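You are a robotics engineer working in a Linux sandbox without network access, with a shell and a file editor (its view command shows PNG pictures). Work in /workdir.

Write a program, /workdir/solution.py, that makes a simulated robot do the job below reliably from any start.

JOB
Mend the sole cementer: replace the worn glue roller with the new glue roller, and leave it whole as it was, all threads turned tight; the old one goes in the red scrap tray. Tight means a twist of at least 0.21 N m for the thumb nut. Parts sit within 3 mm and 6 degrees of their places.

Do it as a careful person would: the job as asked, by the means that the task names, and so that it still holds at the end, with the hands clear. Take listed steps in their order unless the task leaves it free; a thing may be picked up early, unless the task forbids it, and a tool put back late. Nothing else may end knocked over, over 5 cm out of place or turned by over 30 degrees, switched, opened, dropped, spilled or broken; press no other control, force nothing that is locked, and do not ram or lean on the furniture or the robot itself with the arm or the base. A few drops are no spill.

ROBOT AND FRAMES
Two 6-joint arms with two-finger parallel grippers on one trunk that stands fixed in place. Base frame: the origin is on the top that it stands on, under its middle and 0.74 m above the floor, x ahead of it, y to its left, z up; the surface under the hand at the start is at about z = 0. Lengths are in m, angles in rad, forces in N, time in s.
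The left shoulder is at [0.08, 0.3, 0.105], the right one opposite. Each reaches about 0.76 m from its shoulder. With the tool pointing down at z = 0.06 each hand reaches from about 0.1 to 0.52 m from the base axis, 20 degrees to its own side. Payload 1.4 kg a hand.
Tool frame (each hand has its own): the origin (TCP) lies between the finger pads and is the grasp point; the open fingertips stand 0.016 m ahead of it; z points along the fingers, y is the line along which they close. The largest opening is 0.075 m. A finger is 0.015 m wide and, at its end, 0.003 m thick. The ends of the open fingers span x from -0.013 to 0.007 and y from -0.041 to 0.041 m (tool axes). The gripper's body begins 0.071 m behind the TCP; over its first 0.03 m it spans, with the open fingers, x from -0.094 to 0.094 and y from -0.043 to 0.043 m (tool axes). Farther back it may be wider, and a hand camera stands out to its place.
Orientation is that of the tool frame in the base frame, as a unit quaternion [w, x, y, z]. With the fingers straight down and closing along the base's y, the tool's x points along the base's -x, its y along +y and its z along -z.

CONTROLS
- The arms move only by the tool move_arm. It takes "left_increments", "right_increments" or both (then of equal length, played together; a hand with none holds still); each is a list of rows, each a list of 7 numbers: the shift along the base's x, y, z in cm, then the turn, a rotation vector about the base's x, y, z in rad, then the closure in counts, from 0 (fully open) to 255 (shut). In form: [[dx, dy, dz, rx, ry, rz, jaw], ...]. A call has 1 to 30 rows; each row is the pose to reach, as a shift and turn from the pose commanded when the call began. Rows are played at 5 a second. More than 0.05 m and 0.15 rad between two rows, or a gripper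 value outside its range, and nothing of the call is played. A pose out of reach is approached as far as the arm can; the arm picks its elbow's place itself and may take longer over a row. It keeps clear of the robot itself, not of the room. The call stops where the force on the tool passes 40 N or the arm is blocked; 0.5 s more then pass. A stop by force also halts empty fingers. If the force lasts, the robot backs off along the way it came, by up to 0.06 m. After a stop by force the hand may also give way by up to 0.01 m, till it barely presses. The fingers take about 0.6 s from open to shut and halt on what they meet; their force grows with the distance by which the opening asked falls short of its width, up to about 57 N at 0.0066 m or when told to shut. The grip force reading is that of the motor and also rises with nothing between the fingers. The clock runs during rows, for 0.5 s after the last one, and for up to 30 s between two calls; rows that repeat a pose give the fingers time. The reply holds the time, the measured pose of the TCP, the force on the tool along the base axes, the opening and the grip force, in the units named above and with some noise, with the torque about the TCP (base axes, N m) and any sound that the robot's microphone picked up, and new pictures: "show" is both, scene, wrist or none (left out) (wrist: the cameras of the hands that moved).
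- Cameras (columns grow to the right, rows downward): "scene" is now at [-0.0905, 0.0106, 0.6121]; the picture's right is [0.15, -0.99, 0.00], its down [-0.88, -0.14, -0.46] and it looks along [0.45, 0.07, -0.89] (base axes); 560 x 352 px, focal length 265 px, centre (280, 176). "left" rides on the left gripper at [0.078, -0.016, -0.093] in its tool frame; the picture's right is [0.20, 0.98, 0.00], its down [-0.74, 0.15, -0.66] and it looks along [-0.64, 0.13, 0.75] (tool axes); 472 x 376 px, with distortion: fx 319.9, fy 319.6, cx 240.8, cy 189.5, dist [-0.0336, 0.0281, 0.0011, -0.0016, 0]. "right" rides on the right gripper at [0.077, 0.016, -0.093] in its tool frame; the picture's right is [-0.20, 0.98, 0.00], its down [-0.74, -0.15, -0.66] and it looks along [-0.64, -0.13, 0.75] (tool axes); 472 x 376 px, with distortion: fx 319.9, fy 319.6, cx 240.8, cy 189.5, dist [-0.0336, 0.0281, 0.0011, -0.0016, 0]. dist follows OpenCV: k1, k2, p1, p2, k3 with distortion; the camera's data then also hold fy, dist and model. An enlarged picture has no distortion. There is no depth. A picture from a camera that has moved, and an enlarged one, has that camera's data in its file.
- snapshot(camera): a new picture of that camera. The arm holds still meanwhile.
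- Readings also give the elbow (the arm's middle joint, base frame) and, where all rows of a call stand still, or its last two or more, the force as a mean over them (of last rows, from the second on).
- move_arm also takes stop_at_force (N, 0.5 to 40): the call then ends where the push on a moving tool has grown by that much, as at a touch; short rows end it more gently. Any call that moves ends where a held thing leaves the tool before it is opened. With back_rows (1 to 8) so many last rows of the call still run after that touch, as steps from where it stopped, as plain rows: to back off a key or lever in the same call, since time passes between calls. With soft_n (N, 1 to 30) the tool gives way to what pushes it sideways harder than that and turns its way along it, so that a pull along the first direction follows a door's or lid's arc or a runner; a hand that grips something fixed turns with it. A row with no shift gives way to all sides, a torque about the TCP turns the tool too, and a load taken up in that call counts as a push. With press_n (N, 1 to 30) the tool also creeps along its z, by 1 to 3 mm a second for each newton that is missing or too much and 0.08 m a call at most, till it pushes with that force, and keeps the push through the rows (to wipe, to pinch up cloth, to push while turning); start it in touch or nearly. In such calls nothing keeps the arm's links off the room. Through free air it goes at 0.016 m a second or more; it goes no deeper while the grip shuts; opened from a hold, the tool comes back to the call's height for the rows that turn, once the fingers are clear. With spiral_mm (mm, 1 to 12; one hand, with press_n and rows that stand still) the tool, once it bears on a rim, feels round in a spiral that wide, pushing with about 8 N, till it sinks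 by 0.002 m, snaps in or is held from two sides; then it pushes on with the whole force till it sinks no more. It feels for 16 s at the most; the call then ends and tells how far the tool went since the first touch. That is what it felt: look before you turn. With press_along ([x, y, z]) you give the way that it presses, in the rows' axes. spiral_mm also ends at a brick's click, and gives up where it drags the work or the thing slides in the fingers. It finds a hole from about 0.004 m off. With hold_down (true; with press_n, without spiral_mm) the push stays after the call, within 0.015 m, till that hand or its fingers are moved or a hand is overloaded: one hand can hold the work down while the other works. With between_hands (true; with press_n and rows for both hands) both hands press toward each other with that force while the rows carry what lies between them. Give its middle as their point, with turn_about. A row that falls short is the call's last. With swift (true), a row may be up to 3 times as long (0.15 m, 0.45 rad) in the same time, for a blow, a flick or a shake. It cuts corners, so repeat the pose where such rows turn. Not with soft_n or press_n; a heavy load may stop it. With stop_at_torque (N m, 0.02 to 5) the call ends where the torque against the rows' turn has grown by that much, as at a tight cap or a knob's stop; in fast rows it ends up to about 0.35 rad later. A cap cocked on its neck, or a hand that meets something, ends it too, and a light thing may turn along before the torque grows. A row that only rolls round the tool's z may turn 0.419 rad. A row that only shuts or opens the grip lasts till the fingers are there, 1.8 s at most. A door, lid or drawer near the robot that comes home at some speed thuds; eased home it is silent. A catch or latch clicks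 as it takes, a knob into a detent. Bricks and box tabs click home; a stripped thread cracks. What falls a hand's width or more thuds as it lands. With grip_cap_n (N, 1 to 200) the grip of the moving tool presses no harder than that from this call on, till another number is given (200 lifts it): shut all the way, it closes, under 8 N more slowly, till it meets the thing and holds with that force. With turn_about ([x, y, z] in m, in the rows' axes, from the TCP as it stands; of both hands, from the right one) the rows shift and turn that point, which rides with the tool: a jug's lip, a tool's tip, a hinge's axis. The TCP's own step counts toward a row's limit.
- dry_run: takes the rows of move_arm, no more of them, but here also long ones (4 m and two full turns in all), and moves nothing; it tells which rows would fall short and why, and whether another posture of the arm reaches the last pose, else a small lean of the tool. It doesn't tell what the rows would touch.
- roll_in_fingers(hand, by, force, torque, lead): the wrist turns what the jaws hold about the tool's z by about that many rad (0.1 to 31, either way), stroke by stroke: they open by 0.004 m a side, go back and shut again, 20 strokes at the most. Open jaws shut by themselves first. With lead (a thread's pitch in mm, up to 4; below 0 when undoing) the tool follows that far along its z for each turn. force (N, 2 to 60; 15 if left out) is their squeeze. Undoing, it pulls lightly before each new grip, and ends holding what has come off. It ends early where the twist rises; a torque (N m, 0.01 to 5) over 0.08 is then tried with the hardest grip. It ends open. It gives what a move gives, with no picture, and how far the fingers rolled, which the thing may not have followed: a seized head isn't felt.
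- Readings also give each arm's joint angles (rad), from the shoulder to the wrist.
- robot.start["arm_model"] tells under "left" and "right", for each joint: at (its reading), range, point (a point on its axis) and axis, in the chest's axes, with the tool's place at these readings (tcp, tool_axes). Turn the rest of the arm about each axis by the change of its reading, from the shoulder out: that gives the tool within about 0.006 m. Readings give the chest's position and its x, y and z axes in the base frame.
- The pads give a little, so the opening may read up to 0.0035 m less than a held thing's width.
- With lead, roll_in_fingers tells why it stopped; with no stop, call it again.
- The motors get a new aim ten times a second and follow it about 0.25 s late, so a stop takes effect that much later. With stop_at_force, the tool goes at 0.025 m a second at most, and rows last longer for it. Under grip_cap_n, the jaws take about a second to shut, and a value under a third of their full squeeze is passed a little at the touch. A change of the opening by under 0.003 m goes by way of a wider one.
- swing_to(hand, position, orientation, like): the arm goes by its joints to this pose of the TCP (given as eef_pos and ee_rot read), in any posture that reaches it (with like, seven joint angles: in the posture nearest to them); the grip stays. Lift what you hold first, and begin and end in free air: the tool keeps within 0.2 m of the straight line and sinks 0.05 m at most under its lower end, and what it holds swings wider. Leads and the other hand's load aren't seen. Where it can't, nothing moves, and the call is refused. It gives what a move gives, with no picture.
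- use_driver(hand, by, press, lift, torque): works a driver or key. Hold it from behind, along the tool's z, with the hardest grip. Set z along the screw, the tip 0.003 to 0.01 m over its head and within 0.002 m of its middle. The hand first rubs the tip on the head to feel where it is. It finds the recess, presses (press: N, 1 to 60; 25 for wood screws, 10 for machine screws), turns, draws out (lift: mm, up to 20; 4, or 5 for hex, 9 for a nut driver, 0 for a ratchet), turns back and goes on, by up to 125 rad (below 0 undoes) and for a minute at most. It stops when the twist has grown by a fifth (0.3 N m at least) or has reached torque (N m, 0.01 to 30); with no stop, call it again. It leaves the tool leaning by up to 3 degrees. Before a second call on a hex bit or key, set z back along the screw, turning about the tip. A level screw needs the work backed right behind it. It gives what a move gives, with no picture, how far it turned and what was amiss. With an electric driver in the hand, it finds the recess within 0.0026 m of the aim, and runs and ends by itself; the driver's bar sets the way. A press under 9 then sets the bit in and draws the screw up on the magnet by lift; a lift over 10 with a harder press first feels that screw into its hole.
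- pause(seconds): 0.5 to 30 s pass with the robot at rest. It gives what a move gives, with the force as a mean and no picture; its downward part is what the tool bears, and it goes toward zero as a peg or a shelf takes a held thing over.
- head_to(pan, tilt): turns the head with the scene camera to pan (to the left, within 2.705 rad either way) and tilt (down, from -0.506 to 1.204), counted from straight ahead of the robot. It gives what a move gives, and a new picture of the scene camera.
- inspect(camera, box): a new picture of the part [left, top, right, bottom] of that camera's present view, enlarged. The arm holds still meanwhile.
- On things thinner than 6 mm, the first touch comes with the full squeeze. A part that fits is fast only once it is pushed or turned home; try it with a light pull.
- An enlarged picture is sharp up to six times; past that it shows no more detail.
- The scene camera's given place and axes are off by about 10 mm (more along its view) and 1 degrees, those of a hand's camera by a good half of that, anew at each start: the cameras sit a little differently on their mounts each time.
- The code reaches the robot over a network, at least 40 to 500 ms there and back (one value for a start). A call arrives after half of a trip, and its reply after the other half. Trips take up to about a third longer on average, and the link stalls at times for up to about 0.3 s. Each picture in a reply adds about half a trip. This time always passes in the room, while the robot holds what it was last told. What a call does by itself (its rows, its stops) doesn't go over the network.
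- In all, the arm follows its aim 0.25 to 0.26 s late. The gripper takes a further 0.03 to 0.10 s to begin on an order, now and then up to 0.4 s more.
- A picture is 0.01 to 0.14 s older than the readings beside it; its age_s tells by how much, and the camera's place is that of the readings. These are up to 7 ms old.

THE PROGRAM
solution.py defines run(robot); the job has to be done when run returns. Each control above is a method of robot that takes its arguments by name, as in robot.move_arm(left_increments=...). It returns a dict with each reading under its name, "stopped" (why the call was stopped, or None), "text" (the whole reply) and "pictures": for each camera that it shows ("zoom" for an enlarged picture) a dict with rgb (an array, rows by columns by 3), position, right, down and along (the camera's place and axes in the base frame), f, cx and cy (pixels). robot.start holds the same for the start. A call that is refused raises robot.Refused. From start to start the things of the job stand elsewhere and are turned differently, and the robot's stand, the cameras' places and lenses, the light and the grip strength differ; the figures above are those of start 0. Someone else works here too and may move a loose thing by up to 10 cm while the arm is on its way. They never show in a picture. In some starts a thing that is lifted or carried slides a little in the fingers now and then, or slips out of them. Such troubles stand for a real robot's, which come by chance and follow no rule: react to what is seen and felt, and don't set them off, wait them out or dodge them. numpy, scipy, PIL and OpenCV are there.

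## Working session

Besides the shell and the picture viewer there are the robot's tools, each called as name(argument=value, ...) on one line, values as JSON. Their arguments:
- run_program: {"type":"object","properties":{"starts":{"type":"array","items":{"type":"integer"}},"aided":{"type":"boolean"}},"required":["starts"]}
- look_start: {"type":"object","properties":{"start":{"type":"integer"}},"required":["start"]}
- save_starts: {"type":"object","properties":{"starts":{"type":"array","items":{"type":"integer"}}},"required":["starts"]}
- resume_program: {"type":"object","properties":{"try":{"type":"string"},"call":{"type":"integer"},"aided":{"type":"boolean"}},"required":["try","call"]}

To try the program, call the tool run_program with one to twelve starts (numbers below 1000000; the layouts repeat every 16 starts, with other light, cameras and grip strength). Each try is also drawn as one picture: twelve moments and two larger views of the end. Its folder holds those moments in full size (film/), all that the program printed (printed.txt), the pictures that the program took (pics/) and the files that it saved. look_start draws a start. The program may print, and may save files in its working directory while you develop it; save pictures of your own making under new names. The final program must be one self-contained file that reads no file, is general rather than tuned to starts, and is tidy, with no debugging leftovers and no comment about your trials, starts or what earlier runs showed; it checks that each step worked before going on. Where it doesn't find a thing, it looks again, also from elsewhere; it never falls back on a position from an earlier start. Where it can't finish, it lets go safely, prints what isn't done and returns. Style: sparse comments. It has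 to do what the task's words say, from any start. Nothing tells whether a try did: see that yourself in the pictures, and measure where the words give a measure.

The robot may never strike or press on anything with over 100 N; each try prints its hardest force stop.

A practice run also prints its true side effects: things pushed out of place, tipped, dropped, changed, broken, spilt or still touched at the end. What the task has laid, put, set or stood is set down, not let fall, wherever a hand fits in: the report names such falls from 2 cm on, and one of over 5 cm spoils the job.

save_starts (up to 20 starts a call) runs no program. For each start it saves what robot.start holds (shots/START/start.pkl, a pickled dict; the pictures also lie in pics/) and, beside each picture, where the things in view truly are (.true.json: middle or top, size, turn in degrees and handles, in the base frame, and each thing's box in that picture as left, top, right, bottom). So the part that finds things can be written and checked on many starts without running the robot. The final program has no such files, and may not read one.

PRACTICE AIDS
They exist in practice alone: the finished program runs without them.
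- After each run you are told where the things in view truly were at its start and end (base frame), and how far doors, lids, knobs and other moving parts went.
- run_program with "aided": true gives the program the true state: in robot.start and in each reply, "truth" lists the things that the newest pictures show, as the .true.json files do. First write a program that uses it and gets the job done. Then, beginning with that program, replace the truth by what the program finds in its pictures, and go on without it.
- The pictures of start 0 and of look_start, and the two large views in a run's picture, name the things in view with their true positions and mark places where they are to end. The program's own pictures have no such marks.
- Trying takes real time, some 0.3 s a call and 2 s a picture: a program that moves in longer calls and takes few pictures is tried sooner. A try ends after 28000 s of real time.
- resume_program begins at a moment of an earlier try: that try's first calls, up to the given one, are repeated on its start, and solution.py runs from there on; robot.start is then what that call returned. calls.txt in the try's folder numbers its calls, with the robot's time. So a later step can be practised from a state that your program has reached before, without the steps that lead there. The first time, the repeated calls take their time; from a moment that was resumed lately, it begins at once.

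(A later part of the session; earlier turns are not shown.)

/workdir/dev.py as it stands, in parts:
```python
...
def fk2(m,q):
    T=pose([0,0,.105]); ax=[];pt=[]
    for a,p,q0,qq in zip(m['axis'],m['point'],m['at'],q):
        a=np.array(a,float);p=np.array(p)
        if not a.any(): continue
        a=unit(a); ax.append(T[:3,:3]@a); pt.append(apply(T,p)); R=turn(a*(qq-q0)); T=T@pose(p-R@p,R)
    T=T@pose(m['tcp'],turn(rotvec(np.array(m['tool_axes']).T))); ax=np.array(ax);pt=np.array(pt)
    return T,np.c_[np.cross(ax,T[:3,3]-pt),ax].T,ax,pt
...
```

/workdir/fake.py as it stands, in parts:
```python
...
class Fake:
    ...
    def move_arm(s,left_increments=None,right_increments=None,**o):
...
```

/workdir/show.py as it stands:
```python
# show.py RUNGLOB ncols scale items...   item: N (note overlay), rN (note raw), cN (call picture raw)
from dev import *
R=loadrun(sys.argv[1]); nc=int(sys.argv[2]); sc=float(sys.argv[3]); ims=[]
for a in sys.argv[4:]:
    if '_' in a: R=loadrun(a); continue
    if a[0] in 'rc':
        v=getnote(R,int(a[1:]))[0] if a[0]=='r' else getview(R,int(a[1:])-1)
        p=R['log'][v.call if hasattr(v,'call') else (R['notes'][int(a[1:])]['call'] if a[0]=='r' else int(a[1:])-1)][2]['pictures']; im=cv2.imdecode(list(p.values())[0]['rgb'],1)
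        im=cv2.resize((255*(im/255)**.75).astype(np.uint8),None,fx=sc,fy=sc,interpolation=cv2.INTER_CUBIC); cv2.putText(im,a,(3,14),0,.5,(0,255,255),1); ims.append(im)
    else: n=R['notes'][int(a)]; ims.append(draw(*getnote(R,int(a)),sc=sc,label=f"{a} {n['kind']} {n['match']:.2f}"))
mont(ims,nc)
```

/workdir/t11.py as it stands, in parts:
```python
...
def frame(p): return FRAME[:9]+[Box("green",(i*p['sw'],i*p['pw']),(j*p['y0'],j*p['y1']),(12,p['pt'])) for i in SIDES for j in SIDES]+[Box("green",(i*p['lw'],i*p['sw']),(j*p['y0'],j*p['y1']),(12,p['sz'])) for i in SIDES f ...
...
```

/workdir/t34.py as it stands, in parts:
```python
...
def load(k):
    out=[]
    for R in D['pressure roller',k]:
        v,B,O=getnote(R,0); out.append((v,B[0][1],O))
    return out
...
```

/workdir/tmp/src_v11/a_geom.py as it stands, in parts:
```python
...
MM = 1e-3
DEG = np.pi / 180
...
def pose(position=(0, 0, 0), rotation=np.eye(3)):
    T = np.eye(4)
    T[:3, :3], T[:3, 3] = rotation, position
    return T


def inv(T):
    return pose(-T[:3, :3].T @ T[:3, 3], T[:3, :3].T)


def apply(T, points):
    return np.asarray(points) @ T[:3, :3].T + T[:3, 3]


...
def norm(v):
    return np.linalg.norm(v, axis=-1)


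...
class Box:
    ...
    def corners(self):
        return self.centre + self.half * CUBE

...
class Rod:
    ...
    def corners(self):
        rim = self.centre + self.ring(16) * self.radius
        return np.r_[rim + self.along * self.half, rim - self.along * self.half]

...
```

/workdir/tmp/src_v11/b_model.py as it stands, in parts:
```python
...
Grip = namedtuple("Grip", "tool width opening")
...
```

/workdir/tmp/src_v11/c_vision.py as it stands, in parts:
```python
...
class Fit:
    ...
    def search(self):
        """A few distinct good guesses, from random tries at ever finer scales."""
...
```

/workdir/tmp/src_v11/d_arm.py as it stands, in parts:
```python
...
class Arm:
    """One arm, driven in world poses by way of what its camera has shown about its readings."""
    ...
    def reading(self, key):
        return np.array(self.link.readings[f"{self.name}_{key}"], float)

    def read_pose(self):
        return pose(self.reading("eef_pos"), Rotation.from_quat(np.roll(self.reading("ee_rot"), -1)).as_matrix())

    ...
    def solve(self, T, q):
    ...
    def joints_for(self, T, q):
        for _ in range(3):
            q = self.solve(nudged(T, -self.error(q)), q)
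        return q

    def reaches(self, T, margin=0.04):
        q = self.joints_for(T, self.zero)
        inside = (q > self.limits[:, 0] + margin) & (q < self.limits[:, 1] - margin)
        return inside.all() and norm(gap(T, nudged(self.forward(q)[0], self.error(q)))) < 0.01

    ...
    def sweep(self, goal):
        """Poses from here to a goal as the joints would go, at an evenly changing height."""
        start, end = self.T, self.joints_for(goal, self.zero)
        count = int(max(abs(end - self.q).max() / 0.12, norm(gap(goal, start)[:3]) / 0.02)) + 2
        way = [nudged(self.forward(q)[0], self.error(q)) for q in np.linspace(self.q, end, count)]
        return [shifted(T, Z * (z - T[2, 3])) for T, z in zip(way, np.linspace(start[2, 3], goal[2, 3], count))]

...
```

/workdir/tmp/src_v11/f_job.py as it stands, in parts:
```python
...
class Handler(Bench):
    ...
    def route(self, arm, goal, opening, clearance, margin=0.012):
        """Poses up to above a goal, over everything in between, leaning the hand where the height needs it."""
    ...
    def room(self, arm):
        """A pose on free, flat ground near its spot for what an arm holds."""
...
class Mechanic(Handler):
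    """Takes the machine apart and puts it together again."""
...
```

```bash
cd /workdir && cat > st.py <<'E'
from dev import *
import dev
for n in ('say','note','check'): dev.__dict__.setdefault(n,lambda *a,**k:None)
def state(run,k):
    R=pickle.load(open(f'runs/{run}/log.pkl','rb')); s=R['states'][k]
    class Rb: start=R['start']
    b=Mechanic(Rb); b.link.readings.update(s['readings'])
    for a,d in zip(b.arms,s['arms']): a.__dict__.update(d); a.load=b.parts[d['load']] if d['load'] is not None else None
    for p,d in zip(b.parts,s['parts']): p.__dict__.update(d); p.gripped=d['gripped'] and Grip(*d['gripped'])
    b.__dict__.update(s['bench']); Arm.clears_body=lambda s,p:True
    return b
E
cat > t43.py <<'E'
from st import *
b=state('029_start245',11); a=b.arms[1]
print(a.q/DEG,a.limits.T/DEG,a.joints_for(a.T,a.zero)/DEG,a.reaches(a.T))
T=b.room(a); g=T@inv(a.load.held)
print([int(a.reaches(x)) for x in a.sweep(g)], len(b.route(a,g,None,0.012)))
E
OMP_NUM_THREADS=1 python3 t43.py; awk '/===== round 6 /,/===== round 11 /' runs/029_start251/log.txt | grep -E "=====|plan|room|check (gap)|-----|TROUB|lift|find" | cut -c1-150 | head -90
```

```text
[ 54.09 -10.04 130.68  64.26 108.99 116.84] [[-148.  -88.    2.  -88.    2. -118.]
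 [ 173.  118.  175.   88.  178.  118.]] [ 54.09 -10.04 130.68  64.26 108.99 116.84] False
room True 29.999999999999996 0.0 -20.133600254109393 0
[0, 1, 1, 1, 1, 1, 1, 1, 1, 1, 1, 1, 1, 1, 1, 1, 1, 1, 1, 1, 1, 1, 1, 1] 0
[373] ===== round 6 t=1017.2
[378]    check gap block at [ 347.3 -167.3   30. ] rot [   0.1   -0.2 -179.8] err [-0.7  0.7 -0. ] true yaw/tilt -90.0 0
[380]    check gap block at [217.2 118.3  51.1] rot [  3.8 -36.8  11.1] err [-8.8 -2.7  4.1] true yaw/tilt 100.0 17
[392] ----- park gap block
[393] plan left cost -0.63 36 23 41 [   1.5    0.5 -100. ]
[396]    check gap block at [221.  120.   46.8] rot [  4.8 -30.8  11.2] err [-5.  -1.  -0.2] true yaw/tilt 100.0 17
[399]    check gap block at [226.3 121.7  43.6] rot [  1.9 -20.9  11.4] err [ 0.3  0.7 -3.4] true yaw/tilt 100.0 17
[401]    check gap block at [226.7 122.5  43.9] rot [ -2.6 -17.2   9.8] err [ 0.7  1.5 -3.1] true yaw/tilt 100.0 17
[407] lift [ -0.4  -0.1 -11.    0.4   0.4  -0.1] [-0.4  0.4 -2.7] 0.0227
[408] lift [ -1.    0.4 -12.1   0.5   0.6  -0.2] [-0.3 -0.3 -3.1] 0.0227
[410] lift [ -0.8  -0.7 -12.3   1.    0.9  -0.5] [-0.8  0.6 -3.4] 0.0227
[415]    check gap block at [228.3 120.2  85.7] rot [ -2.2 -17.2   9.3] err [ 1.3  9.2 37.7] true yaw/tilt 98.0 18
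[415] TROUBLE the gap block is not where it was
[415] ===== round 7 t=1082.7
[419] #128 find gap block odd=0.6 0.44 [149.9  38.3  53.3 -49.4  55.  -71.5]
[420] #129 find gap block odd=2.7 0.24 [ 235.8 -177.8   63.9  -17.6   87.3  -16.6]
[424] #130 find gap block odd=0.9 0.15 [215.1 104.7  53.4   0.1  -0.8   9.5]
[425] #131 find gap block odd=0.9 0.46 [ 145.9   41.4   62.9 -102.8   -1.6 -145. ]
[427] #132 find gap block odd=2.0 0.08 [ -58.6  268.7   38.7    2.4  -94.5 -147.6]
[430] #133 find gap block odd=2.8 0.25 [ 229.  -178.1   71.3   -0.8   67.1    2.1]
[433] #135 find gap block odd=1.5 0.44 [160.5  86.6  65.2 -55.3  50.3 -81. ]
[433] #136 find gap block odd=1.7 0.19 [ 176.3  110.3   55.    -2.    75.  -159.4]
[436] #138 find gap block odd=0.4 0.47 [196.5  71.   47.3  -3.2 -96.7 142.5]
[436] #139 find gap block odd=0.6 0.38 [156.3  91.5  62.5 -15.  -15.9 -91.5]
[436] #140 find gap block odd=1.5 0.39 [ 204.8  115.1   50.8  -78.6   -0.2 -159.2]
[436] #141 find gap block odd=3.2 0.30 [ 228.4 -147.4   75.9    0.1    1.2   85. ]
[439] #143 find gap block odd=0.3 0.44 [204.2 103.8  50.2   4.5 -35.2  19.1]
[439] #144 find gap block odd=0.6 0.41 [157.9  90.1  61.1 -18.2 -14.2 -92.5]
[439] #145 find gap block odd=1.6 0.38 [143.7  92.8  96.7  50.8 -55.3  75.2]
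[442] #147 find gap block odd=0.8 0.49 [212.9 103.8  47.1   1.  -17.7  10.3]
[442] #148 find gap block odd=0.8 0.46 [146.3 109.1  98.4 -15.7 -27.5 -90.1]
[442] #149 find gap block odd=1.7 0.35 [207.8 112.3  46.6  99.4  -1.2 147.7]
[442] #150 find gap block odd=2.8 0.33 [ 224.3 -120.    61.7   27.8 -158.1  -60.1]
[445] #152 find gap block odd=0.2 0.55 [209.7 108.2  54.9   2.1 -17.3   8. ]
[445]    check gap block at [224.9 114.5  54.9] rot [  2.  -17.3   7.1]
[450]    check gap block at [ 347.2 -167.1   30. ] rot [   0.1   -0.1 -179.8] err [-0.8  0.9 -0. ] true yaw/tilt -90.0 0
[460] ----- park bridge plate
[461] plan left cost -0.92 93 14 32 [  -0.   -0. -100.]
[471] lift [ 1.4 -1.1 -8.3  0.1 -0.  -0.3] [ 0.5 -0.4 -6.6] 0.0137
[472] lift [ 1.7 -1.7 -7.2 -0.2 -0.2 -0.1] [-3.3  3.1 -6.6] 0.0137
[473] lift [ 1.  -1.2 -5.  -0.4 -0.3 -0.3] [ 0.1  0.4 -4.7] 0.0137
[476] room True 0.0 88.81059821876235 362.6860407847019 0
[485] ===== round 8 t=1524.2
[490]    check gap block at [ 347.4 -167.4   30. ] rot [   0.1   -0.2 -179.8] err [-0.6  0.6 -0. ] true yaw/tilt -90.0 0
[492]    check gap block at [224.9 114.5  54.9] rot [  2.  -17.3   7.1] err [-10.1 -10.5  12.9] true yaw/tilt 100.0 0
[496] #177 find gap block odd=0.6 0.47 [158.8  80.7  63.8 -15.4  16.7 -87.5]
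[497] #178 find gap block odd=0.7 0.84 [220.  118.7  41.6   3.1   1.1  11.7]
[497]    check gap block at [235.3 124.8  42. ] rot [ 0.  -0.  10.8] err [ 0.3 -0.2  0. ] true yaw/tilt 100.0 0
[509] ----- park gap block
[510] plan left cost -0.63 2 23 41 [-57.6 -11.9 -80.9]
[512]    check gap block at [235.2 125.4  40.8] rot [ 0.3  0.3 10. ] err [ 0.2  0.4 -1.2] true yaw/tilt 100.0 0
[514]    check gap block at [234.7 126.2  37.8] rot [-0.4  0.7 10.2] err [-0.3  1.2 -4.2] true yaw/tilt 100.0 0
[516]    check gap block at [234.7 127.1  36.8] rot [-1.5 -0.  10.2] err [-0.3  2.1 -5.2] true yaw/tilt 100.0 0
[522] lift [ -1.1   0.9 -12.6   0.4   0.5   0.1] [-1.6 -1.3 -3.4] 0.0227
[524] lift [ -0.1   0.5 -14.4   0.8   1.5   0.2] [ 0.1 -0.4 -3.1] 0.0227
[529]    check gap block at [235.  128.7  44.2] rot [-3.6  0.3 12.9] err [-0.   1.7  2.2] true yaw/tilt 103.0 0
[529] TROUBLE the gap block is stuck
[529] ===== round 9 t=1628.5
[535]    check gap block at [ 347.4 -167.    30. ] rot [   0.1   -0.2 -179.8] err [-0.6  1.  -0. ] true yaw/tilt -90.0 0
[537]    check gap block at [235.3 127.1  42. ] rot [ 0.  -0.1 12.4] err [ 0.3  0.1 -0. ] true yaw/tilt 103.0 0
[550] ----- park gap block
[551] plan left cost -0.50 4 23 41 [-57.1 -13.5 -81. ]
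[553]    check gap block at [235.2 127.6  40.7] rot [ 0.4  0.6 12.7] err [ 0.2  0.6 -1.3] true yaw/tilt 103.0 0
[555]    check gap block at [235.  128.   40.3] rot [ 1.7  0.6 12.4] err [-0.   1.  -1.7] true yaw/tilt 103.0 0
[557]    check gap block at [234.8 126.9  39.3] rot [ 5.8  1.3 12.2] err [-0.2 -0.1 -2.7] true yaw/tilt 103.0 0
[563] lift [  0.    0.3 -11.2   0.2   0.3  -0.2] [ 0.4 -0.3 -3.7] 0.0227
[564] lift [  0.9   0.3 -10.    0.3   0.3  -0.1] [ 0.  -0.4 -4.1] 0.0227
[565] lift [  0.5   0.2 -26.5   0.3   0.4   0. ] [ 0.6  0.  -3.5] 0.0227
[566]    check gap block at [235.2 125.7  71.5] rot [ 4.7  1.  12.9] err [ 0.2  0.7 -3.5] true yaw/tilt 103.0 5
[568] room True 0.0 -102.65167257081751 0.0 0
[570]    check gap block at [241.5 110.   69.8] rot [-8.  -7.3  0. ] err [ 0.5  0.  -3.2] true yaw/tilt 90.0 11
[580]    check gap block at [243.9 111.7  38.4] rot [1.7 0.1 0.7] err [-0.1  0.7 -3.6] true yaw/tilt 91.0 0
[580] ===== round 10 t=1701.2
[586]    check gap block at [ 347.5 -167.1   30. ] rot [   0.1   -0.2 -179.8] err [-0.5  0.9 -0. ] true yaw/tilt -90.0 0
[588]    check gap block at [244.3 110.5  42. ] rot [ 0.1 -0.2  0.7] err [ 0.3 -0.5 -0. ] true yaw/tilt 91.0 0
[601] ----- park gap block
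[602] plan left cost -0.97 31 23 41 [   0.3    0.1 -100. ]
[604]    check gap block at [244.5 110.9  40.8] rot [ 0.8 -0.2  0.7] err [ 0.5 -0.1 -1.2] true yaw/tilt 91.0 0
[606]    check gap block at [244.6 110.8  40.4] rot [ 1.5 -0.4  0.9] err [ 0.6 -0.2 -1.6] true yaw/tilt 91.0 0
[608]    check gap block at [244.8 111.4  41.5] rot [0.6 0.  1. ] err [ 0.8  0.4 -0.5] true yaw/tilt 91.0 0
[614] lift [-0.3  0.5 -3.9  0.4  0.3  0. ] [-0.3  0.2 -4.5] 0.0224
[615]    check gap block at [243.6 110.5  49.5] rot [0.4 0.4 1.2] err [ 0.6 -0.5  0.5] true yaw/tilt 91.0 0
[617] room True 0.0 -63.66535821482411 -10.016675001984389 0
[619]    check gap block at [284.  100.4  53. ] rot [ 0.  -0.7 -0.1] err [ 1.  -0.6 -1. ] true yaw/tilt 90.0 0
[626]    check gap block at [286.   99.3  40.7] rot [-0.   0.   0.5] err [ 1.   0.3 -1.3] true yaw/tilt 90.0 0
[626] ===== round 11 t=1766.2
```

```bash
cd /workdir && cat > t44.py <<'E'
from dev import *
R=pickle.load(open('runs/029_start251/log.pkl','rb'))
for k in range(4,13): print(k,R['states'][k]['arms'][0]['bias']/DEG)
for a,b in ((396,413),(512,527),(553,566)):
  for i in range(a,b):
    n,k,q=R['log'][i]
    if n=='move_arm': print(i+1,np.array(k['left_increments'][-1])[:3]*10,np.array(q['left_eef_pos'])/MM,q['left_contact_force'],q['left_ft_torque'],np.array(q['left_joint angles'])[[0,1,3,4,5,6]]/DEG, 'out of reach' in q['text'])
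  print()
E
OMP_NUM_THREADS=1 python3 t44.py | cut -c1-190
```

```text
4 [ 0.01 -0.59  0.28 -0.05 -0.08  0.1 ]
5 [-0.07 -0.17 -0.22  0.17 -0.24 -0.04]
6 [ 0.07 -0.12 -0.25 -0.22 -0.    0.12]
7 [ 0.54  0.61  0.27 -0.47  0.58  0.16]
8 [-0.02 -0.14 -0.11  0.04  0.06 -0.11]
9 [-0.19  0.68 -0.22  0.13  0.07 -0.02]
10 [-0.2   1.16  0.45 -1.55  0.31 -0.43]
11 [-0.14  0.4   1.29 -3.03  0.28 -0.48]
12 [-0.65  0.39  2.41 -3.34 -0.5  -0.91]
397 [  2.8    3.52 -83.45] [243.6  99.2  81.4] [-0.2, 0.0, 0.7] [0.06, 0.02, 0.01] [ 37.99   7.51 107.31  66.92  86.52  52.88] False
400 [  4.51   3.96 -40.62] [250.3 101.   49.2] [0.5, 0.4, 6.6] [0.03, -0.06, 0.1] [ 32.31  15.7  108.12  63.88  77.58  46.18] False
402 [-2.27  0.31 -5.48] [249.1 101.3  47. ] [1.6, 0.5, 7.9] [-0.09, -0.1, 0.11] [ 30.08  17.07 108.58  63.43  72.48  40.68] False
403 [-1.59  0.36 -4.05] [248.5 101.6  46.3] [-0.6, 4.4, 10.5] [-0.13, -0.22, 0.13] [ 30.19  17.3  108.58  63.43  72.59  40.39] False
404 [-0.94 -1.37 -0.87] [247.8 100.7  46. ] [1.3, 4.8, 11.9] [-0.22, -0.22, 0.08] [ 30.31  17.3  108.58  63.43  72.59  40.51] False
405 [-1.22 -0.18 -0.37] [245.3  99.2  44.9] [1.5, 3.2, 10.2] [-0.16, -0.08, 0.06] [ 31.    17.42 108.69  63.43  72.88  40.79] False
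406 [ 0.81 -2.62  9.16] [245.   95.3  46.4] [2.0, 0.9, 6.8] [0.09, 0.04, -0.01] [ 31.11  17.42 108.69  63.03  71.68  40.68] False
407 [ 0.73 -4.61 26.18] [244.8  95.2  54.2] [-0.4, 0.4, -2.7] [-0.03, -0.05, 0.01] [ 31.23  17.19 107.2   65.2   71.68  40.68] False
408 [ 0.53 -0.47 19.55] [244.4  95.8  72. ] [-0.3, -0.3, -3.1] [-0.01, -0.06, 0.03] [ 31.23  15.99 104.51  69.33  71.68  40.62] False
409 [-3.22 -0.45 -3.85] [245.   94.1  72.1] [2.8, -2.4, -1.0] [-0.01, 0.0, -0.02] [ 31.63  16.27 103.88  69.5   72.19  40.79] False
410 [ 3.39 -0.05 22.88] [245.1  95.2  90.4] [-0.8, 0.6, -3.4] [-0.03, -0.05, 0.0] [ 31.4   15.7  100.73  73.91  72.19  40.68] False
411 [-2.27  0.35 -4.22] [245.6  94.   90.4] [3.9, -1.7, -1.1] [0.01, 0.0, -0.05] [ 31.51  15.41 100.78  73.51  72.08  40.91] False
412 [ 2.26 -1.8  -8.32] [247.1  93.3  88.3] [-0.2, 0.5, -0.4] [-0.01, 0.02, -0.01] [ 31.51  15.53 101.13  72.71  72.08  40.79] False
413 [ 1.52  0.35 -9.1 ] [247.7  92.   82.2] [0.6, -0.2, 1.9] [0.09, 0.03, -0.02] [ 31.8   16.21 101.59  71.62  72.42  40.91] False

513 [ -0.94   1.46 -21.42] [247.6 104.2  58.9] [-3.4, 1.4, -0.1] [-0.04, 0.01, 0.01] [27.79 32.2  93.79 82.68 67.9  34.72] False
515 [ -0.59   4.08 -37.03] [251.8 103.7  32.2] [-1.5, -1.2, 3.3] [0.03, 0.07, 0.0] [27.62 33.8  96.6  76.38 68.01 33.98] False
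517 [-1.32  1.83 -3.97] [250.2 105.5  27.8] [-1.6, -1.9, 5.8] [0.17, -0.05, -0.06] [27.22 33.8  97.98 75.17 67.61 33.4 ] False
518 [ 0.19  1.62 -1.71] [250.6 105.8  27.8] [0.4, -1.5, 5.1] [0.11, -0.03, -0.06] [26.81 34.09 97.98 75.17 66.98 33.4 ] False
519 [ 0.07  2.35 -1.81] [250.6 106.5  27.3] [0.6, -2.0, 5.7] [0.09, -0.04, 0.01] [26.7  34.09 97.98 75.29 66.98 33.29] False
520 [ 0.14  0.78 -0.56] [250.5 106.4  27.3] [-1.2, -2.0, 6.1] [0.1, -0.06, -0.04] [26.7  34.21 97.98 75.29 66.98 33.4 ] False
521 [ 1.24 -3.85  5.49] [249.  108.1  27.9] [-1.8, -0.3, 3.3] [0.03, 0.06, -0.01] [26.7  34.21 98.2  75.69 67.21 33.52] False
522 [-2.02  1.09 23.6 ] [247.9 109.1  31.3] [-1.6, -1.3, -3.4] [-0.05, -0.11, 0.06] [26.59 33.98 97.92 76.72 67.32 33.52] False
523 [-3.03 -1.01 -2.36] [248.5 108.7  34.2] [3.1, -1.0, -1.5] [0.0, 0.07, 0.01] [26.59 34.32 97.   77.92 67.21 33.8 ] False
524 [ 2.26 -1.34 19.03] [248.8 108.7  45.5] [0.1, -0.4, -3.1] [0.0, -0.13, 0.03] [26.53 33.58 95.51 80.5  67.21 33.4 ] False
525 [-1.78  1.13 -3.03] [249.7 108.7  47.7] [3.8, -2.5, -1.5] [0.04, 0.01, -0.04] [26.41 33.12 95.51 80.5  67.21 33.8 ] False
526 [ 0.75  0.96 -9.74] [248.9 109.9  43.8] [-3.0, -0.4, -0.6] [-0.01, -0.08, -0.05] [26.18 33.69 96.03 80.1  67.09 33.98] False
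527 [  2.67   2.41 -10.9 ] [248.2 112.4  38.1] [-0.5, -0.7, 1.2] [0.04, 0.06, 0.01] [25.9  34.61 96.37 79.7  67.38 33.8 ] False

554 [ -0.21   0.27 -13.93] [249.7 110.   64.7] [-3.2, 2.3, -0.2] [-0.08, -0.03, -0.03] [26.01 30.88 94.6  83.19 67.32 35.18] False
556 [ -2.39   1.15 -41.17] [249.8 109.3  29.3] [-0.2, 0.3, 1.7] [0.0, 0.06, -0.01] [26.7  34.38 97.4  77.01 68.41 36.21] False
558 [ 1.99 -1.37 -1.27] [249.3 109.1  28.3] [-4.0, 2.8, 2.3] [-0.14, -0.03, -0.01] [27.67 36.21 95.23 79.41 70.47 38.67] False
559 [-2.8   1.68 -4.09] [249.3 109.1  28.1] [-2.5, 1.7, 4.3] [-0.13, -0.11, -0.01] [27.62 36.21 95.23 79.41 70.47 38.79] False
560 [ 0.07  0.2  -2.3 ] [249.3 109.1  27.9] [2.0, 1.8, 6.3] [-0.08, -0.1, 0.04] [27.67 36.21 95.28 79.41 70.59 38.79] False
561 [-0.07  0.32 -0.45] [249.3 109.1  28. ] [-0.1, 1.1, 5.8] [-0.1, -0.08, 0.01] [27.67 36.21 95.23 79.41 70.59 38.79] False
562 [ 1.7  -0.58  7.23] [249.9 107.7  28.4] [0.0, 0.0, 3.1] [-0.07, -0.15, 0.03] [27.62 36.21 95.23 79.18 70.19 38.79] False
563 [-0.38 -1.4  26.94] [249.8 108.1  36.7] [0.4, -0.3, -3.7] [-0.05, -0.08, 0.05] [27.62 35.7  94.08 81.07 70.3  38.67] False
564 [ 0.34 -0.86 20.24] [250.9 108.4  57.1] [0.0, -0.4, -4.1] [-0.03, -0.09, 0.04] [27.5  33.98 91.9  85.08 70.42 38.67] False
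565 [ 0.14 -0.62 19.48] [250.5 108.3  59.9] [0.6, 0.0, -3.5] [-0.08, -0.07, -0.01] [27.5  33.58 91.67 85.6  70.3  38.79] True
```

```bash
cd /workdir && grep -h "move_arm.*out of reach" runs/01[89]_*/log.txt runs/02*/log.txt | cut -c1-330 | head -12; grep -c "move_arm.*out of reach" runs/01[89]_*/log.txt runs/02*/log.txt | grep -v ":0"; cat > t45.py <<'E'
from dev import *
for d in sorted(glob.glob('runs/02[139]_*')):
    R=pickle.load(open(d+'/log.pkl','rb'))
    B=np.array([[abs(a['bias']).max()/DEG for a in s['arms']] for s in R['states'].values()])
    print(d[5:],B.max(0),B[-1],end=' | ')
E
OMP_NUM_THREADS=1 python3 t45.py
```

```text
[544]    >> move_arm None ['left hand out of reach, approached as far as the arm can: row 1 (row 1: joint 4 at its end (1 is at the shoulder); short by 0.006 m and 0.0 rad)']
[545]    >> move_arm None ['left hand out of reach, approached as far as the arm can: row 1 (row 1: joint 4 at its end (1 is at the shoulder); short by 0.01 m and 0.0 rad)']
[592]    >> move_arm None ['right hand out of reach, approached as far as the arm can: row 3 (row 3: joint 4 at its end (1 is at the shoulder); short by 0.035 m and 0.0 rad)']
[523]    >> move_arm None ['right hand out of reach, approached as far as the arm can: row 3 (row 3: joint 4 at its end (1 is at the shoulder); short by 0.009 m and 0.017 rad)']
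[428]    >> move_arm None ["right hand out of reach, approached as far as the arm can: row 17 (row 17: the arm would meet the robot's body; short by 0.006 m and 0.0 rad)"]
[457]    >> move_arm None ["right hand out of reach, approached as far as the arm can: row 1 (row 1: the arm would meet the robot's body; short by 0.01 m and 0.017 rad)", 'stops so far: 1, the hardest at 44 N']
[459]    >> move_arm None ["right hand out of reach, approached as far as the arm can: row 1 (row 1: the arm would meet the robot's body; short by 0.045 m and 0.0 rad)", 'stops so far: 1, the hardest at 44 N']
[460]    >> move_arm None ["right hand out of reach, approached as far as the arm can: row 1 (row 1: the arm would meet the robot's body; short by 0.045 m and 0.017 rad)", 'stops so far: 1, the hardest at 44 N']
[461]    >> move_arm None ["right hand out of reach, approached as far as the arm can: row 1 (row 1: the arm would meet the robot's body; short by 0.044 m and 0.017 rad)", 'stops so far: 1, the hardest at 44 N']
[462]    >> move_arm None ["right hand out of reach, approached as far as the arm can: row 1 (row 1: the arm would meet the robot's body; short by 0.045 m and 0.017 rad)", 'stops so far: 1, the hardest at 44 N']
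[463]    >> move_arm None ["right hand out of reach, approached as far as the arm can: row 1 (row 1: the arm would meet the robot's body; short by 0.005 m and 0.017 rad)", 'stops so far: 1, the hardest at 44 N']
[464]    >> move_arm None ["right hand out of reach, approached as far as the arm can: row 1 (row 1: the arm would meet the robot's body; short by 0.006 m and 0.017 rad)", 'stops so far: 1, the hardest at 44 N']
runs/018_start207/log.txt:2
runs/018_start208/log.txt:1
runs/018_start209/log.txt:1
runs/019_start219/log.txt:23
runs/019_start222/log.txt:5
runs/021_start309/log.txt:12
runs/023_start238/log.txt:6
runs/029_start245/log.txt:1
runs/029_start248/log.txt:3
runs/029_start251/log.txt:1
021_start224 [0.59 0.74] [0.56 0.31] | 021_start225 [0.86 0.58] [0.86 0.33] | 021_start226 [0.64 0.42] [0.64 0.33] | 021_start227 [0.44 0.44] [0.31 0.29] | 021_start228 [0.87 0.53] [0.87 0.53] | 021_start229 [0.42 0.64] [0.42 0.64] | 021_start230 [0.34 0.66] [0.23 0.57] | 021_start231 [0.73 0.57] [0.73 0.57] | 021_start232 [0.65 0.5 ] [0.65 0.31] | 021_start233 [0.61 0.63] [0.47 0.63] | 021_start304 [0.52 0.62] [0.38 0.36] | 021_start309 [0.61 1.05] [0.21 0.29] | 023_start230 [0.84 0.73] [0.84 0.73] | 023_start234 [0.67 0.55] [0.67 0.16] | 023_start235 [0.99 0.58] [0.99 0.41] | 023_start236 [1.34 0.48] [1.34 0.48] | 023_start237 [4.24 0.84] [0.37 0.84] | 023_start238 [1.12 1.91] [0.63 0.62] | 023_start239 [0.4  0.48] [0.31 0.41] | 023_start240 [0.46 0.71] [0.23 0.42] | 023_start241 [0.81 0.99] [0.81 0.99] | 023_start242 [0.85 0.65] [0.41 0.43] | 023_start243 [0.49 0.54] [0.34 0.54] | 023_start309 [0.47 0.45] [0.22 0.38] | 029_start244 [0.41 0.47] [0.28 0.38] | 029_start245 [0.68 1.22] [0.53 1.05] | 029_start246 [0.86 0.37] [0.27 0.22] | 029_start247 [0.6  0.78] [0.6  0.35] | 029_start248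 [0.76 4.83] [0.41 2.57] | 029_start249 [0.35 0.64] [0.3  0.51] | 029_start250 [0.39 0.93] [0.2  0.93] | 029_start251 [3.34 0.9 ] [1.  0.9] | 029_start252 [0.53 4.93] [0.45 0.37] | 029_start253 [3.25 0.77] [0.82 0.51] | 029_start254 [0.78 1.44] [0.78 0.64] | 029_start255 [1.35 0.55] [0.2  0.34] | 
```

```bash
cd /workdir && cmp solution.py tmp/solution_v10.py && echo "solution.py is v10"; diff -r src tmp/src_v11 && echo "src is v11"
```

```text
solution.py is v10
src is v11
```

```bash
cd /workdir && cat > t46.py <<'E'
from dev import *
for d,i in (('023_start237',0),('029_start248',1),('029_start252',1),('029_start253',0),('029_start251',0)):
    R=pickle.load(open('runs/'+d+'/log.pkl','rb'))
    print(d,' '.join(f"{k}:{abs(s['arms'][i]['bias']).max()/DEG:.1f}" for k,s in R['states'].items() if k<26))
E
OMP_NUM_THREADS=1 python3 t46.py; for r in 023_start237 029_start248 029_start252 029_start253 029_start251; do echo $r; awk '/===== round/{r=$4} />> move_arm/ && !/torque/ {print r, substr($0,1,210)}' runs/$r/log.txt | head -7; done
```

```text
023_start237 0:0.0 1:0.1 2:0.3 3:0.2 4:0.2 5:0.3 6:0.2 7:0.3 8:0.2 9:0.2 10:0.1 11:0.1 12:4.2 13:1.1 14:1.1 15:0.8 16:0.4 17:0.4
029_start248 0:0.0 1:0.3 2:0.3 3:0.3 4:0.4 5:0.3 6:0.3 7:0.3 8:0.5 9:0.6 10:2.2 11:3.9 12:4.4 13:4.3 14:4.7 15:4.2 16:4.5 17:4.5 18:4.1 19:4.7 20:2.6 21:4.4 22:2.6 23:4.6 24:4.5 25:4.6
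029_start252 0:0.0 1:0.3 2:0.3 3:0.3 4:0.2 5:0.6 6:0.2 7:0.1 8:0.3 9:0.4 10:0.2 11:0.4 12:0.4 13:4.9 14:0.8 15:0.8 16:0.8 17:0.8 18:0.4
029_start253 0:0.0 1:0.3 2:0.4 3:0.3 4:0.2 5:0.3 6:0.3 7:0.3 8:0.4 9:0.6 10:0.6 11:0.6 12:3.2 13:0.6 14:1.1 15:1.1 16:0.8 17:0.8 18:0.8
029_start251 0:0.0 1:0.2 2:0.3 3:0.6 4:0.6 5:0.2 6:0.2 7:0.6 8:0.1 9:0.7 10:1.6 11:3.0 12:3.3 13:0.8 14:0.8 15:0.8 16:0.7 17:0.7 18:1.0 19:0.9 20:1.0
023_start237
10 [571]    >> move_arm stopped in row 8 (right hand): the held thing left the tool; the commanded pose is now the measured one ['stopped in row 8 (right hand): the held thing left the tool; the commanded pose is 
029_start248
4 [334]    >> move_arm stopped in row 8 (left hand): the held thing left the tool; the commanded pose is now the measured one ['heard: thud', 'stopped in row 8 (left hand): the held thing left the tool; the comma
9 [510]    >> move_arm None ['right hand out of reach, approached as far as the arm can: row 2 (row 2: joint 4 at its end (1 is at the shoulder); short by 0.008 m and 0.0 rad)']
9 [511]    >> move_arm None ['right hand out of reach, approached as far as the arm can: row 1 (row 1: joint 4 at its end (1 is at the shoulder); short by 0.007 m and 0.0 rad)']
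9 [512]    >> move_arm None ['right hand out of reach, approached as far as the arm can: row 1 (row 1: joint 4 at its end (1 is at the shoulder); short by 0.006 m and 0.017 rad)']
029_start252
11 [656]    >> move_arm None ['heard: thud']
029_start253
5 [340]    >> move_arm stopped in row 3 (right hand): the held thing left the tool; the commanded pose is now the measured one ['stopped in row 3 (right hand): the held thing left the tool; the commanded pose is 
029_start251
4 [310]    >> move_arm None ['heard: thud']
8 [515]    >> move_arm None ['the left forearm leant on something, up to 12 N']
8 [517]    >> move_arm None ['the left forearm leant on something, up to 11 N']
8 [518]    >> move_arm None ['the left forearm leant on something, up to 7 N']
8 [520]    >> move_arm None ['the left forearm leant on something, up to 5 N']
8 [521]    >> move_arm None ['the left forearm leant on something, up to 5 N']
8 [523]    >> move_arm None ['the left forearm leant on something, up to 4 N']
```

```bash
cd /workdir && cat > t47.py <<'E'
from dev import *
for d,h,k in (('023_start237','left',11),('029_start252','right',12),('029_start253','left',11)):
    R=pickle.load(open('runs/'+d+'/log.pkl','rb')); S=R['states']
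    print(d,S[k+1]['arms'][h=='right']['bias']/DEG)
    for i in range(S[k]['call'],S[k+1]['call']):
        n,a,q=R['log'][i]
        if n=='move_arm' and h+'_increments' in a and (norm(np.array(q[h+'_contact_force']))>6.5 or norm(np.array(q[h+'_ft_torque']))>.25 or i>S[k+1]['call']-4):
            print(' ',i+1,len(a[h+'_increments']),np.array(q[h+'_eef_pos'])/MM,q[h+'_contact_force'],q[h+'_ft_torque'],(np.array(q[h+'_joint angles'])[[0,1,3,4,5,6]]/DEG).round(),q[h+'_width'])
E
OMP_NUM_THREADS=1 python3 t47.py | cut -c1-150; for x in "023_start237 11" "029_start252 12" "029_start253 11"; do set -- $x; echo $1; awk -v k=$2 '/===== round/{r=$4} r==k && /-----|plan|room|TROUB|travel|slide|seized/ {print substr($0,1,100)}' runs/$1/log.txt | head -14; done
```

```text
023_start237 [-0.04  1.7  -3.09  4.24  0.37  0.56]
  594 4 [ 216.8 -187.2   37. ] [0.0, -5.4, 6.2] [0.1, 0.11, 0.01] [ 78.  63.  30.  75. 103. -17.] 0.0515
  600 2 [ 215.9 -196.5   40.9] [1.1, -7.3, 3.2] [0.19, 0.07, 0.02] [ 78.  63.  28.  75. 102. -17.] 0.0336
  602 3 [ 213.3 -181.2   65.7] [2.0, -10.4, -0.6] [-0.04, 0.07, 0.03] [ 78.  56.  36.  74. 102. -17.] 0.0336
  613 2 [ 154.8 -196.1   50.3] [-1.1, 4.5, -5.0] [-0.35, -0.06, 0.0] [78. 65. 21. 83. 89. 15.] 0.0336
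  614 1 [ 152.2 -184.8   39.6] [-1.8, 7.6, -5.2] [-0.34, -0.05, -0.01] [78. 65. 24. 83. 89. 15.] 0.0336
  615 1 [ 146.7 -156.9   35.1] [0.8, -10.2, 0.0] [-0.05, -0.05, 0.07] [78. 51. 52. 70. 90. 15.] 0.0336
  616 9 [ 152.6 -186.    37.1] [1.8, -9.8, 3.2] [0.16, 0.07, 0.02] [78. 63. 27. 81. 90. 15.] 0.0336
  617 2 [ 152.8 -188.6   39.7] [1.5, -9.2, 3.9] [0.17, 0.05, 0.04] [78. 63. 27. 81. 90. 15.] 0.0334
  618 1 [ 155.2 -199.    42. ] [-0.7, 2.6, -4.7] [-0.44, -0.06, 0.0] [78. 67. 18. 83. 90. 15.] 0.0334
  619 2 [ 153.6 -188.3   30. ] [2.1, -6.2, 2.0] [0.01, 0.02, 0.01] [78. 65. 26. 81. 90. 15.] 0.0524
  620 9 [ 154.6 -189.8   68.4] [1.2, -2.0, -1.3] [-0.15, -0.01, -0.04] [78. 62. 23. 83. 90. 15.] 0.0524
029_start252 [-0.07  2.   -4.93  2.68 -0.12 -0.25]
  685 4 [242.1  62.9 141.3] [-2.7, -2.0, -5.9] [0.06, -0.05, -0.01] [ 61.  23.  73.  67.  80. -22.] 0.0138
  686 3 [241.1  62.7 159.2] [-3.7, -6.7, -7.0] [0.09, -0.02, 0.05] [ 61.  24.  67.  72.  80. -22.] 0.0138
  700 15 [358.9 144.4  45.2] [-4.1, -5.6, -2.5] [0.06, -0.05, -0.05] [ 55.  65.  23.  75.  78. -30.] 0.0138
  705 2 [357.1 143.7  41.4] [-3.8, -4.8, -0.3] [0.11, -0.08, 0.0] [ 55.  67.  20.  77.  78. -30.] 0.0318
  706 6 [355.9 141.9  61.3] [2.2, 3.3, -0.1] [-0.07, 0.02, 0.0] [ 55.  64.  20.  78.  78. -30.] 0.0318
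029_start253 [ 0.76 -0.67  0.66  3.25 -1.54  1.18]
  606 16 [198.7 158.8 208. ] [6.3, -1.9, 2.3] [0.01, -0.2, 0.16] [ 45. -29. 108.  76.  79. -45.] 0.0026
023_start237
[572] travel right top 170 end 170
[587] ----- park pressure roller
[588] plan left cost -0.96 48 34 52 [ 25.7  -7.1 -96.4]
[588] travel left top 170 end 88
[591] travel left top 86 end 70
[600] seized pressure roller 0.0336 53.2
[610] room True 29.999999999999996 -10.016675001984389 0.0 6
[610] travel left top 78 end 45
[619] travel left top 67 end 67
029_start252
[658] travel left top 172 end 170
[670] ----- park bridge plate
[671] plan right cost -0.89 4 14 32 [  1.   27.5 -96.1]
[671] travel right top 171 end 108
[673] travel right top 110 end 75
[680] seized bridge plate 0.0138 50.9
[699] room True 0.0 88.81059821876235 75.85837018395337 5
[699] travel right top 156 end 38
[705] travel right top 66 end 66
029_start253
[580] travel right top 170 end 170
[595] ----- fit gap block
[595] travel left top 169 end 108
[597] travel left top 111 end 89
[603] seized gap block 0.0026 53.3
[605] travel left top 194 end 193
[608] slide [  0.4   8.6  13.7 -18.4   0.9  -1.6]
[608] TROUBLE the gap block sits askew in the fingers
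```

```bash
cd /workdir; cat > t48.py <<'E'
from st import *
R=pickle.load(open('runs/029_start251/log.pkl','rb')); last=None
for i,(n,k,q) in enumerate(R['log']):
    for t in q.get('truth') or []:
        if t['name']=='leaflet' and 'centre' in t and list(t['centre'])!=last: last=list(t['centre']); print(i+1,n,last)
b=state('029_start251',8); a=b.arms[0]; W=pose([.175,.07,0])@inv(b.frame.T)
print('leaflet',b.leaflet.T is not None and apply(W@b.leaflet.T,b.leaflet.corners[:8])[::2]/MM); print('plate',(W@b.upper[3].T)[:3,3]/MM,'tray',(W@b.tray.T)[:3,3]/MM)
b.link.readings.update(R['log'][514][2]); a.q=a.solve(a.read_pose(),a.reading('joint angles')[a.used])
T=W@a.T; print(T); print('cam',apply(T,[.078,-.016,-.093])/MM,'body',apply(T,[[-.098,0,-.06],[.094,0,-.071],[-.045,0,-.25]])/MM, a.reading('elbow'))
E
OMP_NUM_THREADS=1 python3 t48.py; python3 show.py 029_start251 3 1.1 c512 c514 c516 c528 c529 c530; grep -l "leant on" runs/*/log.txt
```

```text
1 head_to [0.503, 0.14, 0.133]
515 move_arm [0.508, 0.14, 0.133]
517 move_arm [0.51, 0.141, 0.133]
518 move_arm [0.513, 0.142, 0.133]
523 move_arm [0.514, 0.142, 0.133]
527 move_arm [0.515, 0.142, 0.133]
558 move_arm [0.517, 0.142, 0.133]
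leaflet [[549.43 353.19 255.38]
 [609.25 -62.49 249.51]
 [377.33 331.93   6.91]
 [437.15 -83.75   1.04]]
plate [362.69 431.57  12.  ] tray [248.06 391.54   0.01]
[[-0.81 -0.16 -0.57  0.25]
 [-0.12  0.99 -0.11  0.11]
 [ 0.58 -0.01 -0.82  0.03]
 [ 0.    0.    0.    1.  ]]
cam [245.59  91.07 155.23] body [[366.31 125.18  26.45]
 [217.59 102.56 146.27]
 [431.4  138.66 212.17]] [0.21 0.22 0.32]
runs/018_start201/log.txt
runs/019_start213/log.txt
runs/019_start218/log.txt
runs/019_start222/log.txt
runs/029_start251/log.txtTraceback (most recent call last):
  File "/workdir/show.py", line 7, in <module>
    v=getnote(R,int(a[1:]))[0] if a[0]=='r' else getview(R,int(a[1:])-1)
                                                 ~~~~~~~^^^^^^^^^^^^^^^^
  File "/workdir/dev.py", line 80, in getview
    ps=R['log'][call][2]['pictures']; p=dict(ps[cam] if cam else list(ps.values())[0]); p['rgb']=cv2.imdecode(p['rgb'],1)[...,::-1]; return View(p)
                                                                 ~~~~~~~~~~~~~~~~~^^^
IndexError: list index out of range
```

View /workdir/tmp/a.png

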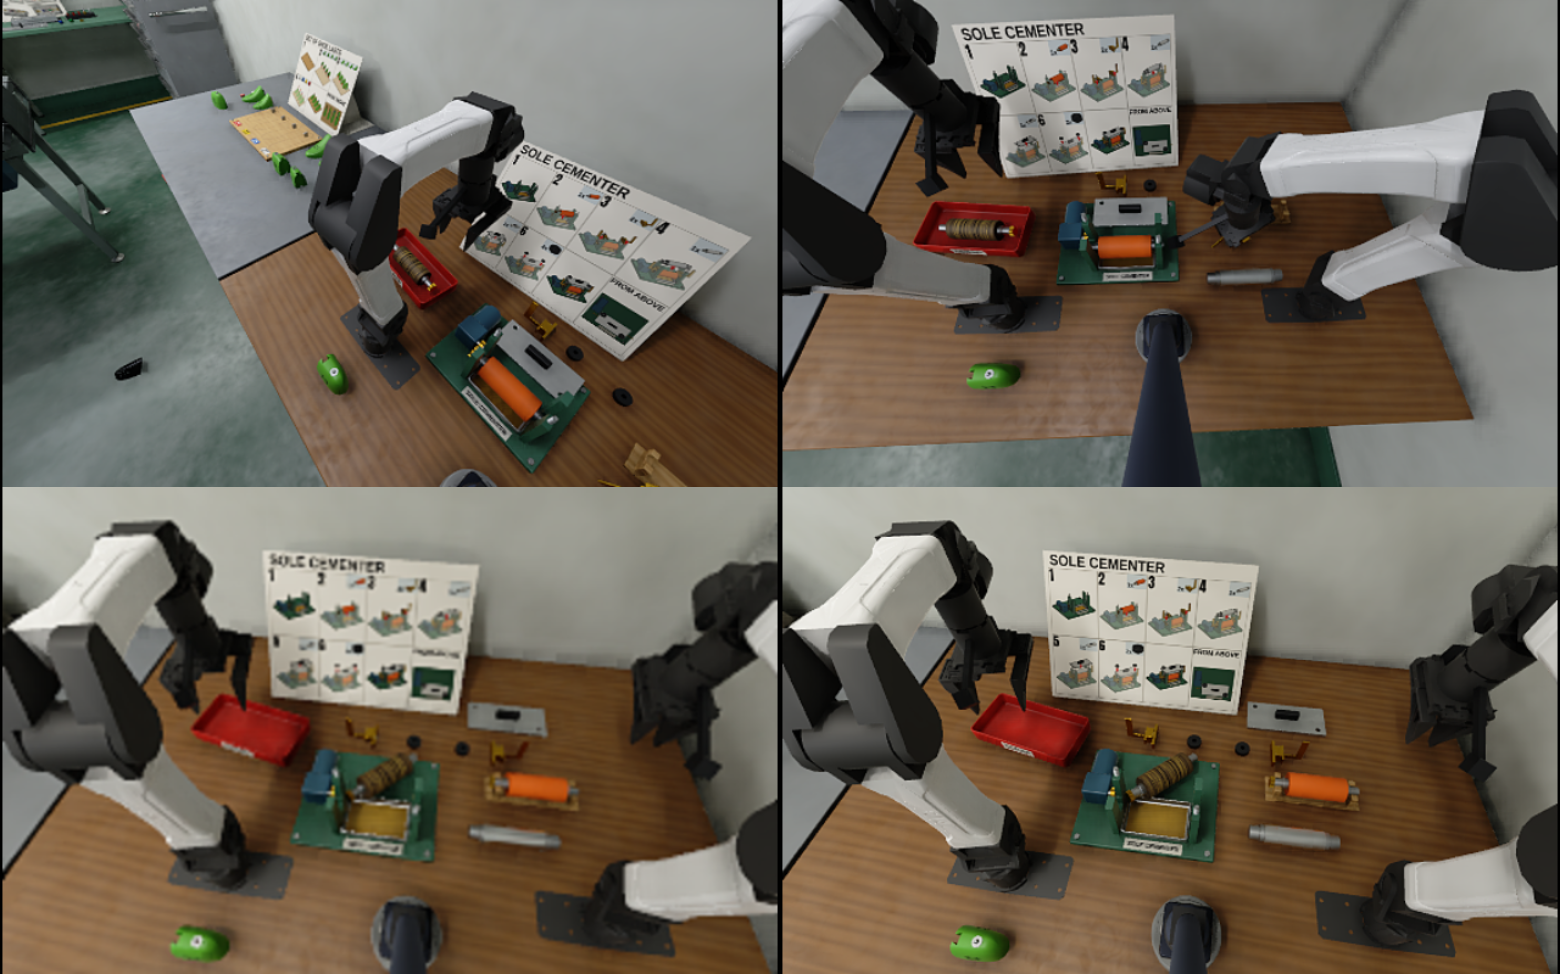

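```bash
cd /workdir && cat > t49.py <<'E'
from dev import *
import re
for d in ('018_start201','019_start213','019_start218','019_start222','029_start251'):
    R=pickle.load(open('runs/'+d+'/log.pkl','rb')); prev=-99
    for i,(n,k,q) in enumerate(R['log']):
        m=re.search(r'the (left|right) (\w+ ?\w*) leant on (.*?), up to (\d+) N',q['text'])
        if m:
            if i-prev>12:
                h=m[1]; T,J,ax,pt=fk2(R['start']['arm_model'][h],q[h+'_joint angles'])
                lf=[t['centre'] for t in R['start']['truth'] if t['name']=='leaflet' and 'centre' in t][:1]
                print(d,i+1,m[0],'tcp',(T[:3,3]/MM).round(),'z',T[:3,2],'j5pt',(pt[4]/MM).round(),'j5ax',ax[4],'j6pt',(pt[5]/MM).round(),'q',(np.array(q[h+'_joint angles'])[[0,1,3,4,5,6]]/DEG).round(),lf)
            else: print('    ',m[4],end='')
            prev=i
    print()
print(apply(inv(T),pt[3:])/MM)
E
OMP_NUM_THREADS=1 python3 t49.py
```

```text
018_start201 564 the left forearm leant on something, up to 7 N tcp [302.  -3.  59.] z [-0.48 -0.33 -0.81] j5pt [446.  45. 159.] j5ax [ 0.81 -0.53 -0.26] j6pt [398.  55. 141.] q [33. 43. 75. 78. 58. 56.] [[0.495, 0.121, 0.133]]
     7     12     9     14     13     8     6
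019_start213 701 the left forearm leant on something, up to 8 N tcp [240. -68.  42.] z [ 0.55  0.39 -0.74] j5pt [ 127. -187.  119.] j5ax [ 0.12 -0.91 -0.39] j6pt [ 141. -137.  109.] q [ 82.  55.  60.  87. 127. -56.] [[0.504, 0.167, 0.133]]
     12     12     12     7     6
019_start218 572 the right forearm leant on something, up to 8 N tcp [ 178. -160.   39.] z [-0.02 -0.37 -0.93] j5pt [199. -24. 163.] j5ax [-0.42 -0.84  0.35] j6pt [181. -70. 144.] q [ 63.  12. 120.  69.  98. -24.] [[0.531, 0.008, 0.133]]
     10     14     15     19     18     11     8
019_start222 397 the left forearm leant on something, up to 13 N tcp [  91. -113.   78.] z [ 0.64  0.04 -0.77] j5pt [ -55. -172.  169.] j5ax [-0.23 -0.94 -0.24] j6pt [ -24. -133.  152.] q [104.  48.  63.  83. 127. -51.] [[0.512, 0.038, 0.133]]
     13
029_start251 515 the left forearm leant on something, up to 12 N tcp [252. 104.  32.] z [-0.54 -0.14 -0.83] j5pt [409. 117. 127.] j5ax [ 0.79 -0.41 -0.45] j6pt [359. 129. 116.] q [28. 34. 97. 76. 68. 34.] [[0.503, 0.14, 0.133]]
     11     7     5     5     4029_start251 558 the left forearm leant on something, up to 5 N tcp [249. 109.  28.] z [-0.58 -0.07 -0.81] j5pt [410. 116. 117.] j5ax [ 0.76 -0.4  -0.51] j6pt [359. 130. 109.] q [28. 36. 95. 79. 70. 39.] [[0.503, 0.14, 0.133]]

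[[ -28.5   -19.36 -236.11]
 [ -74.78  -24.78 -166.32]
 [ -43.93   -0.02 -131.04]]
```

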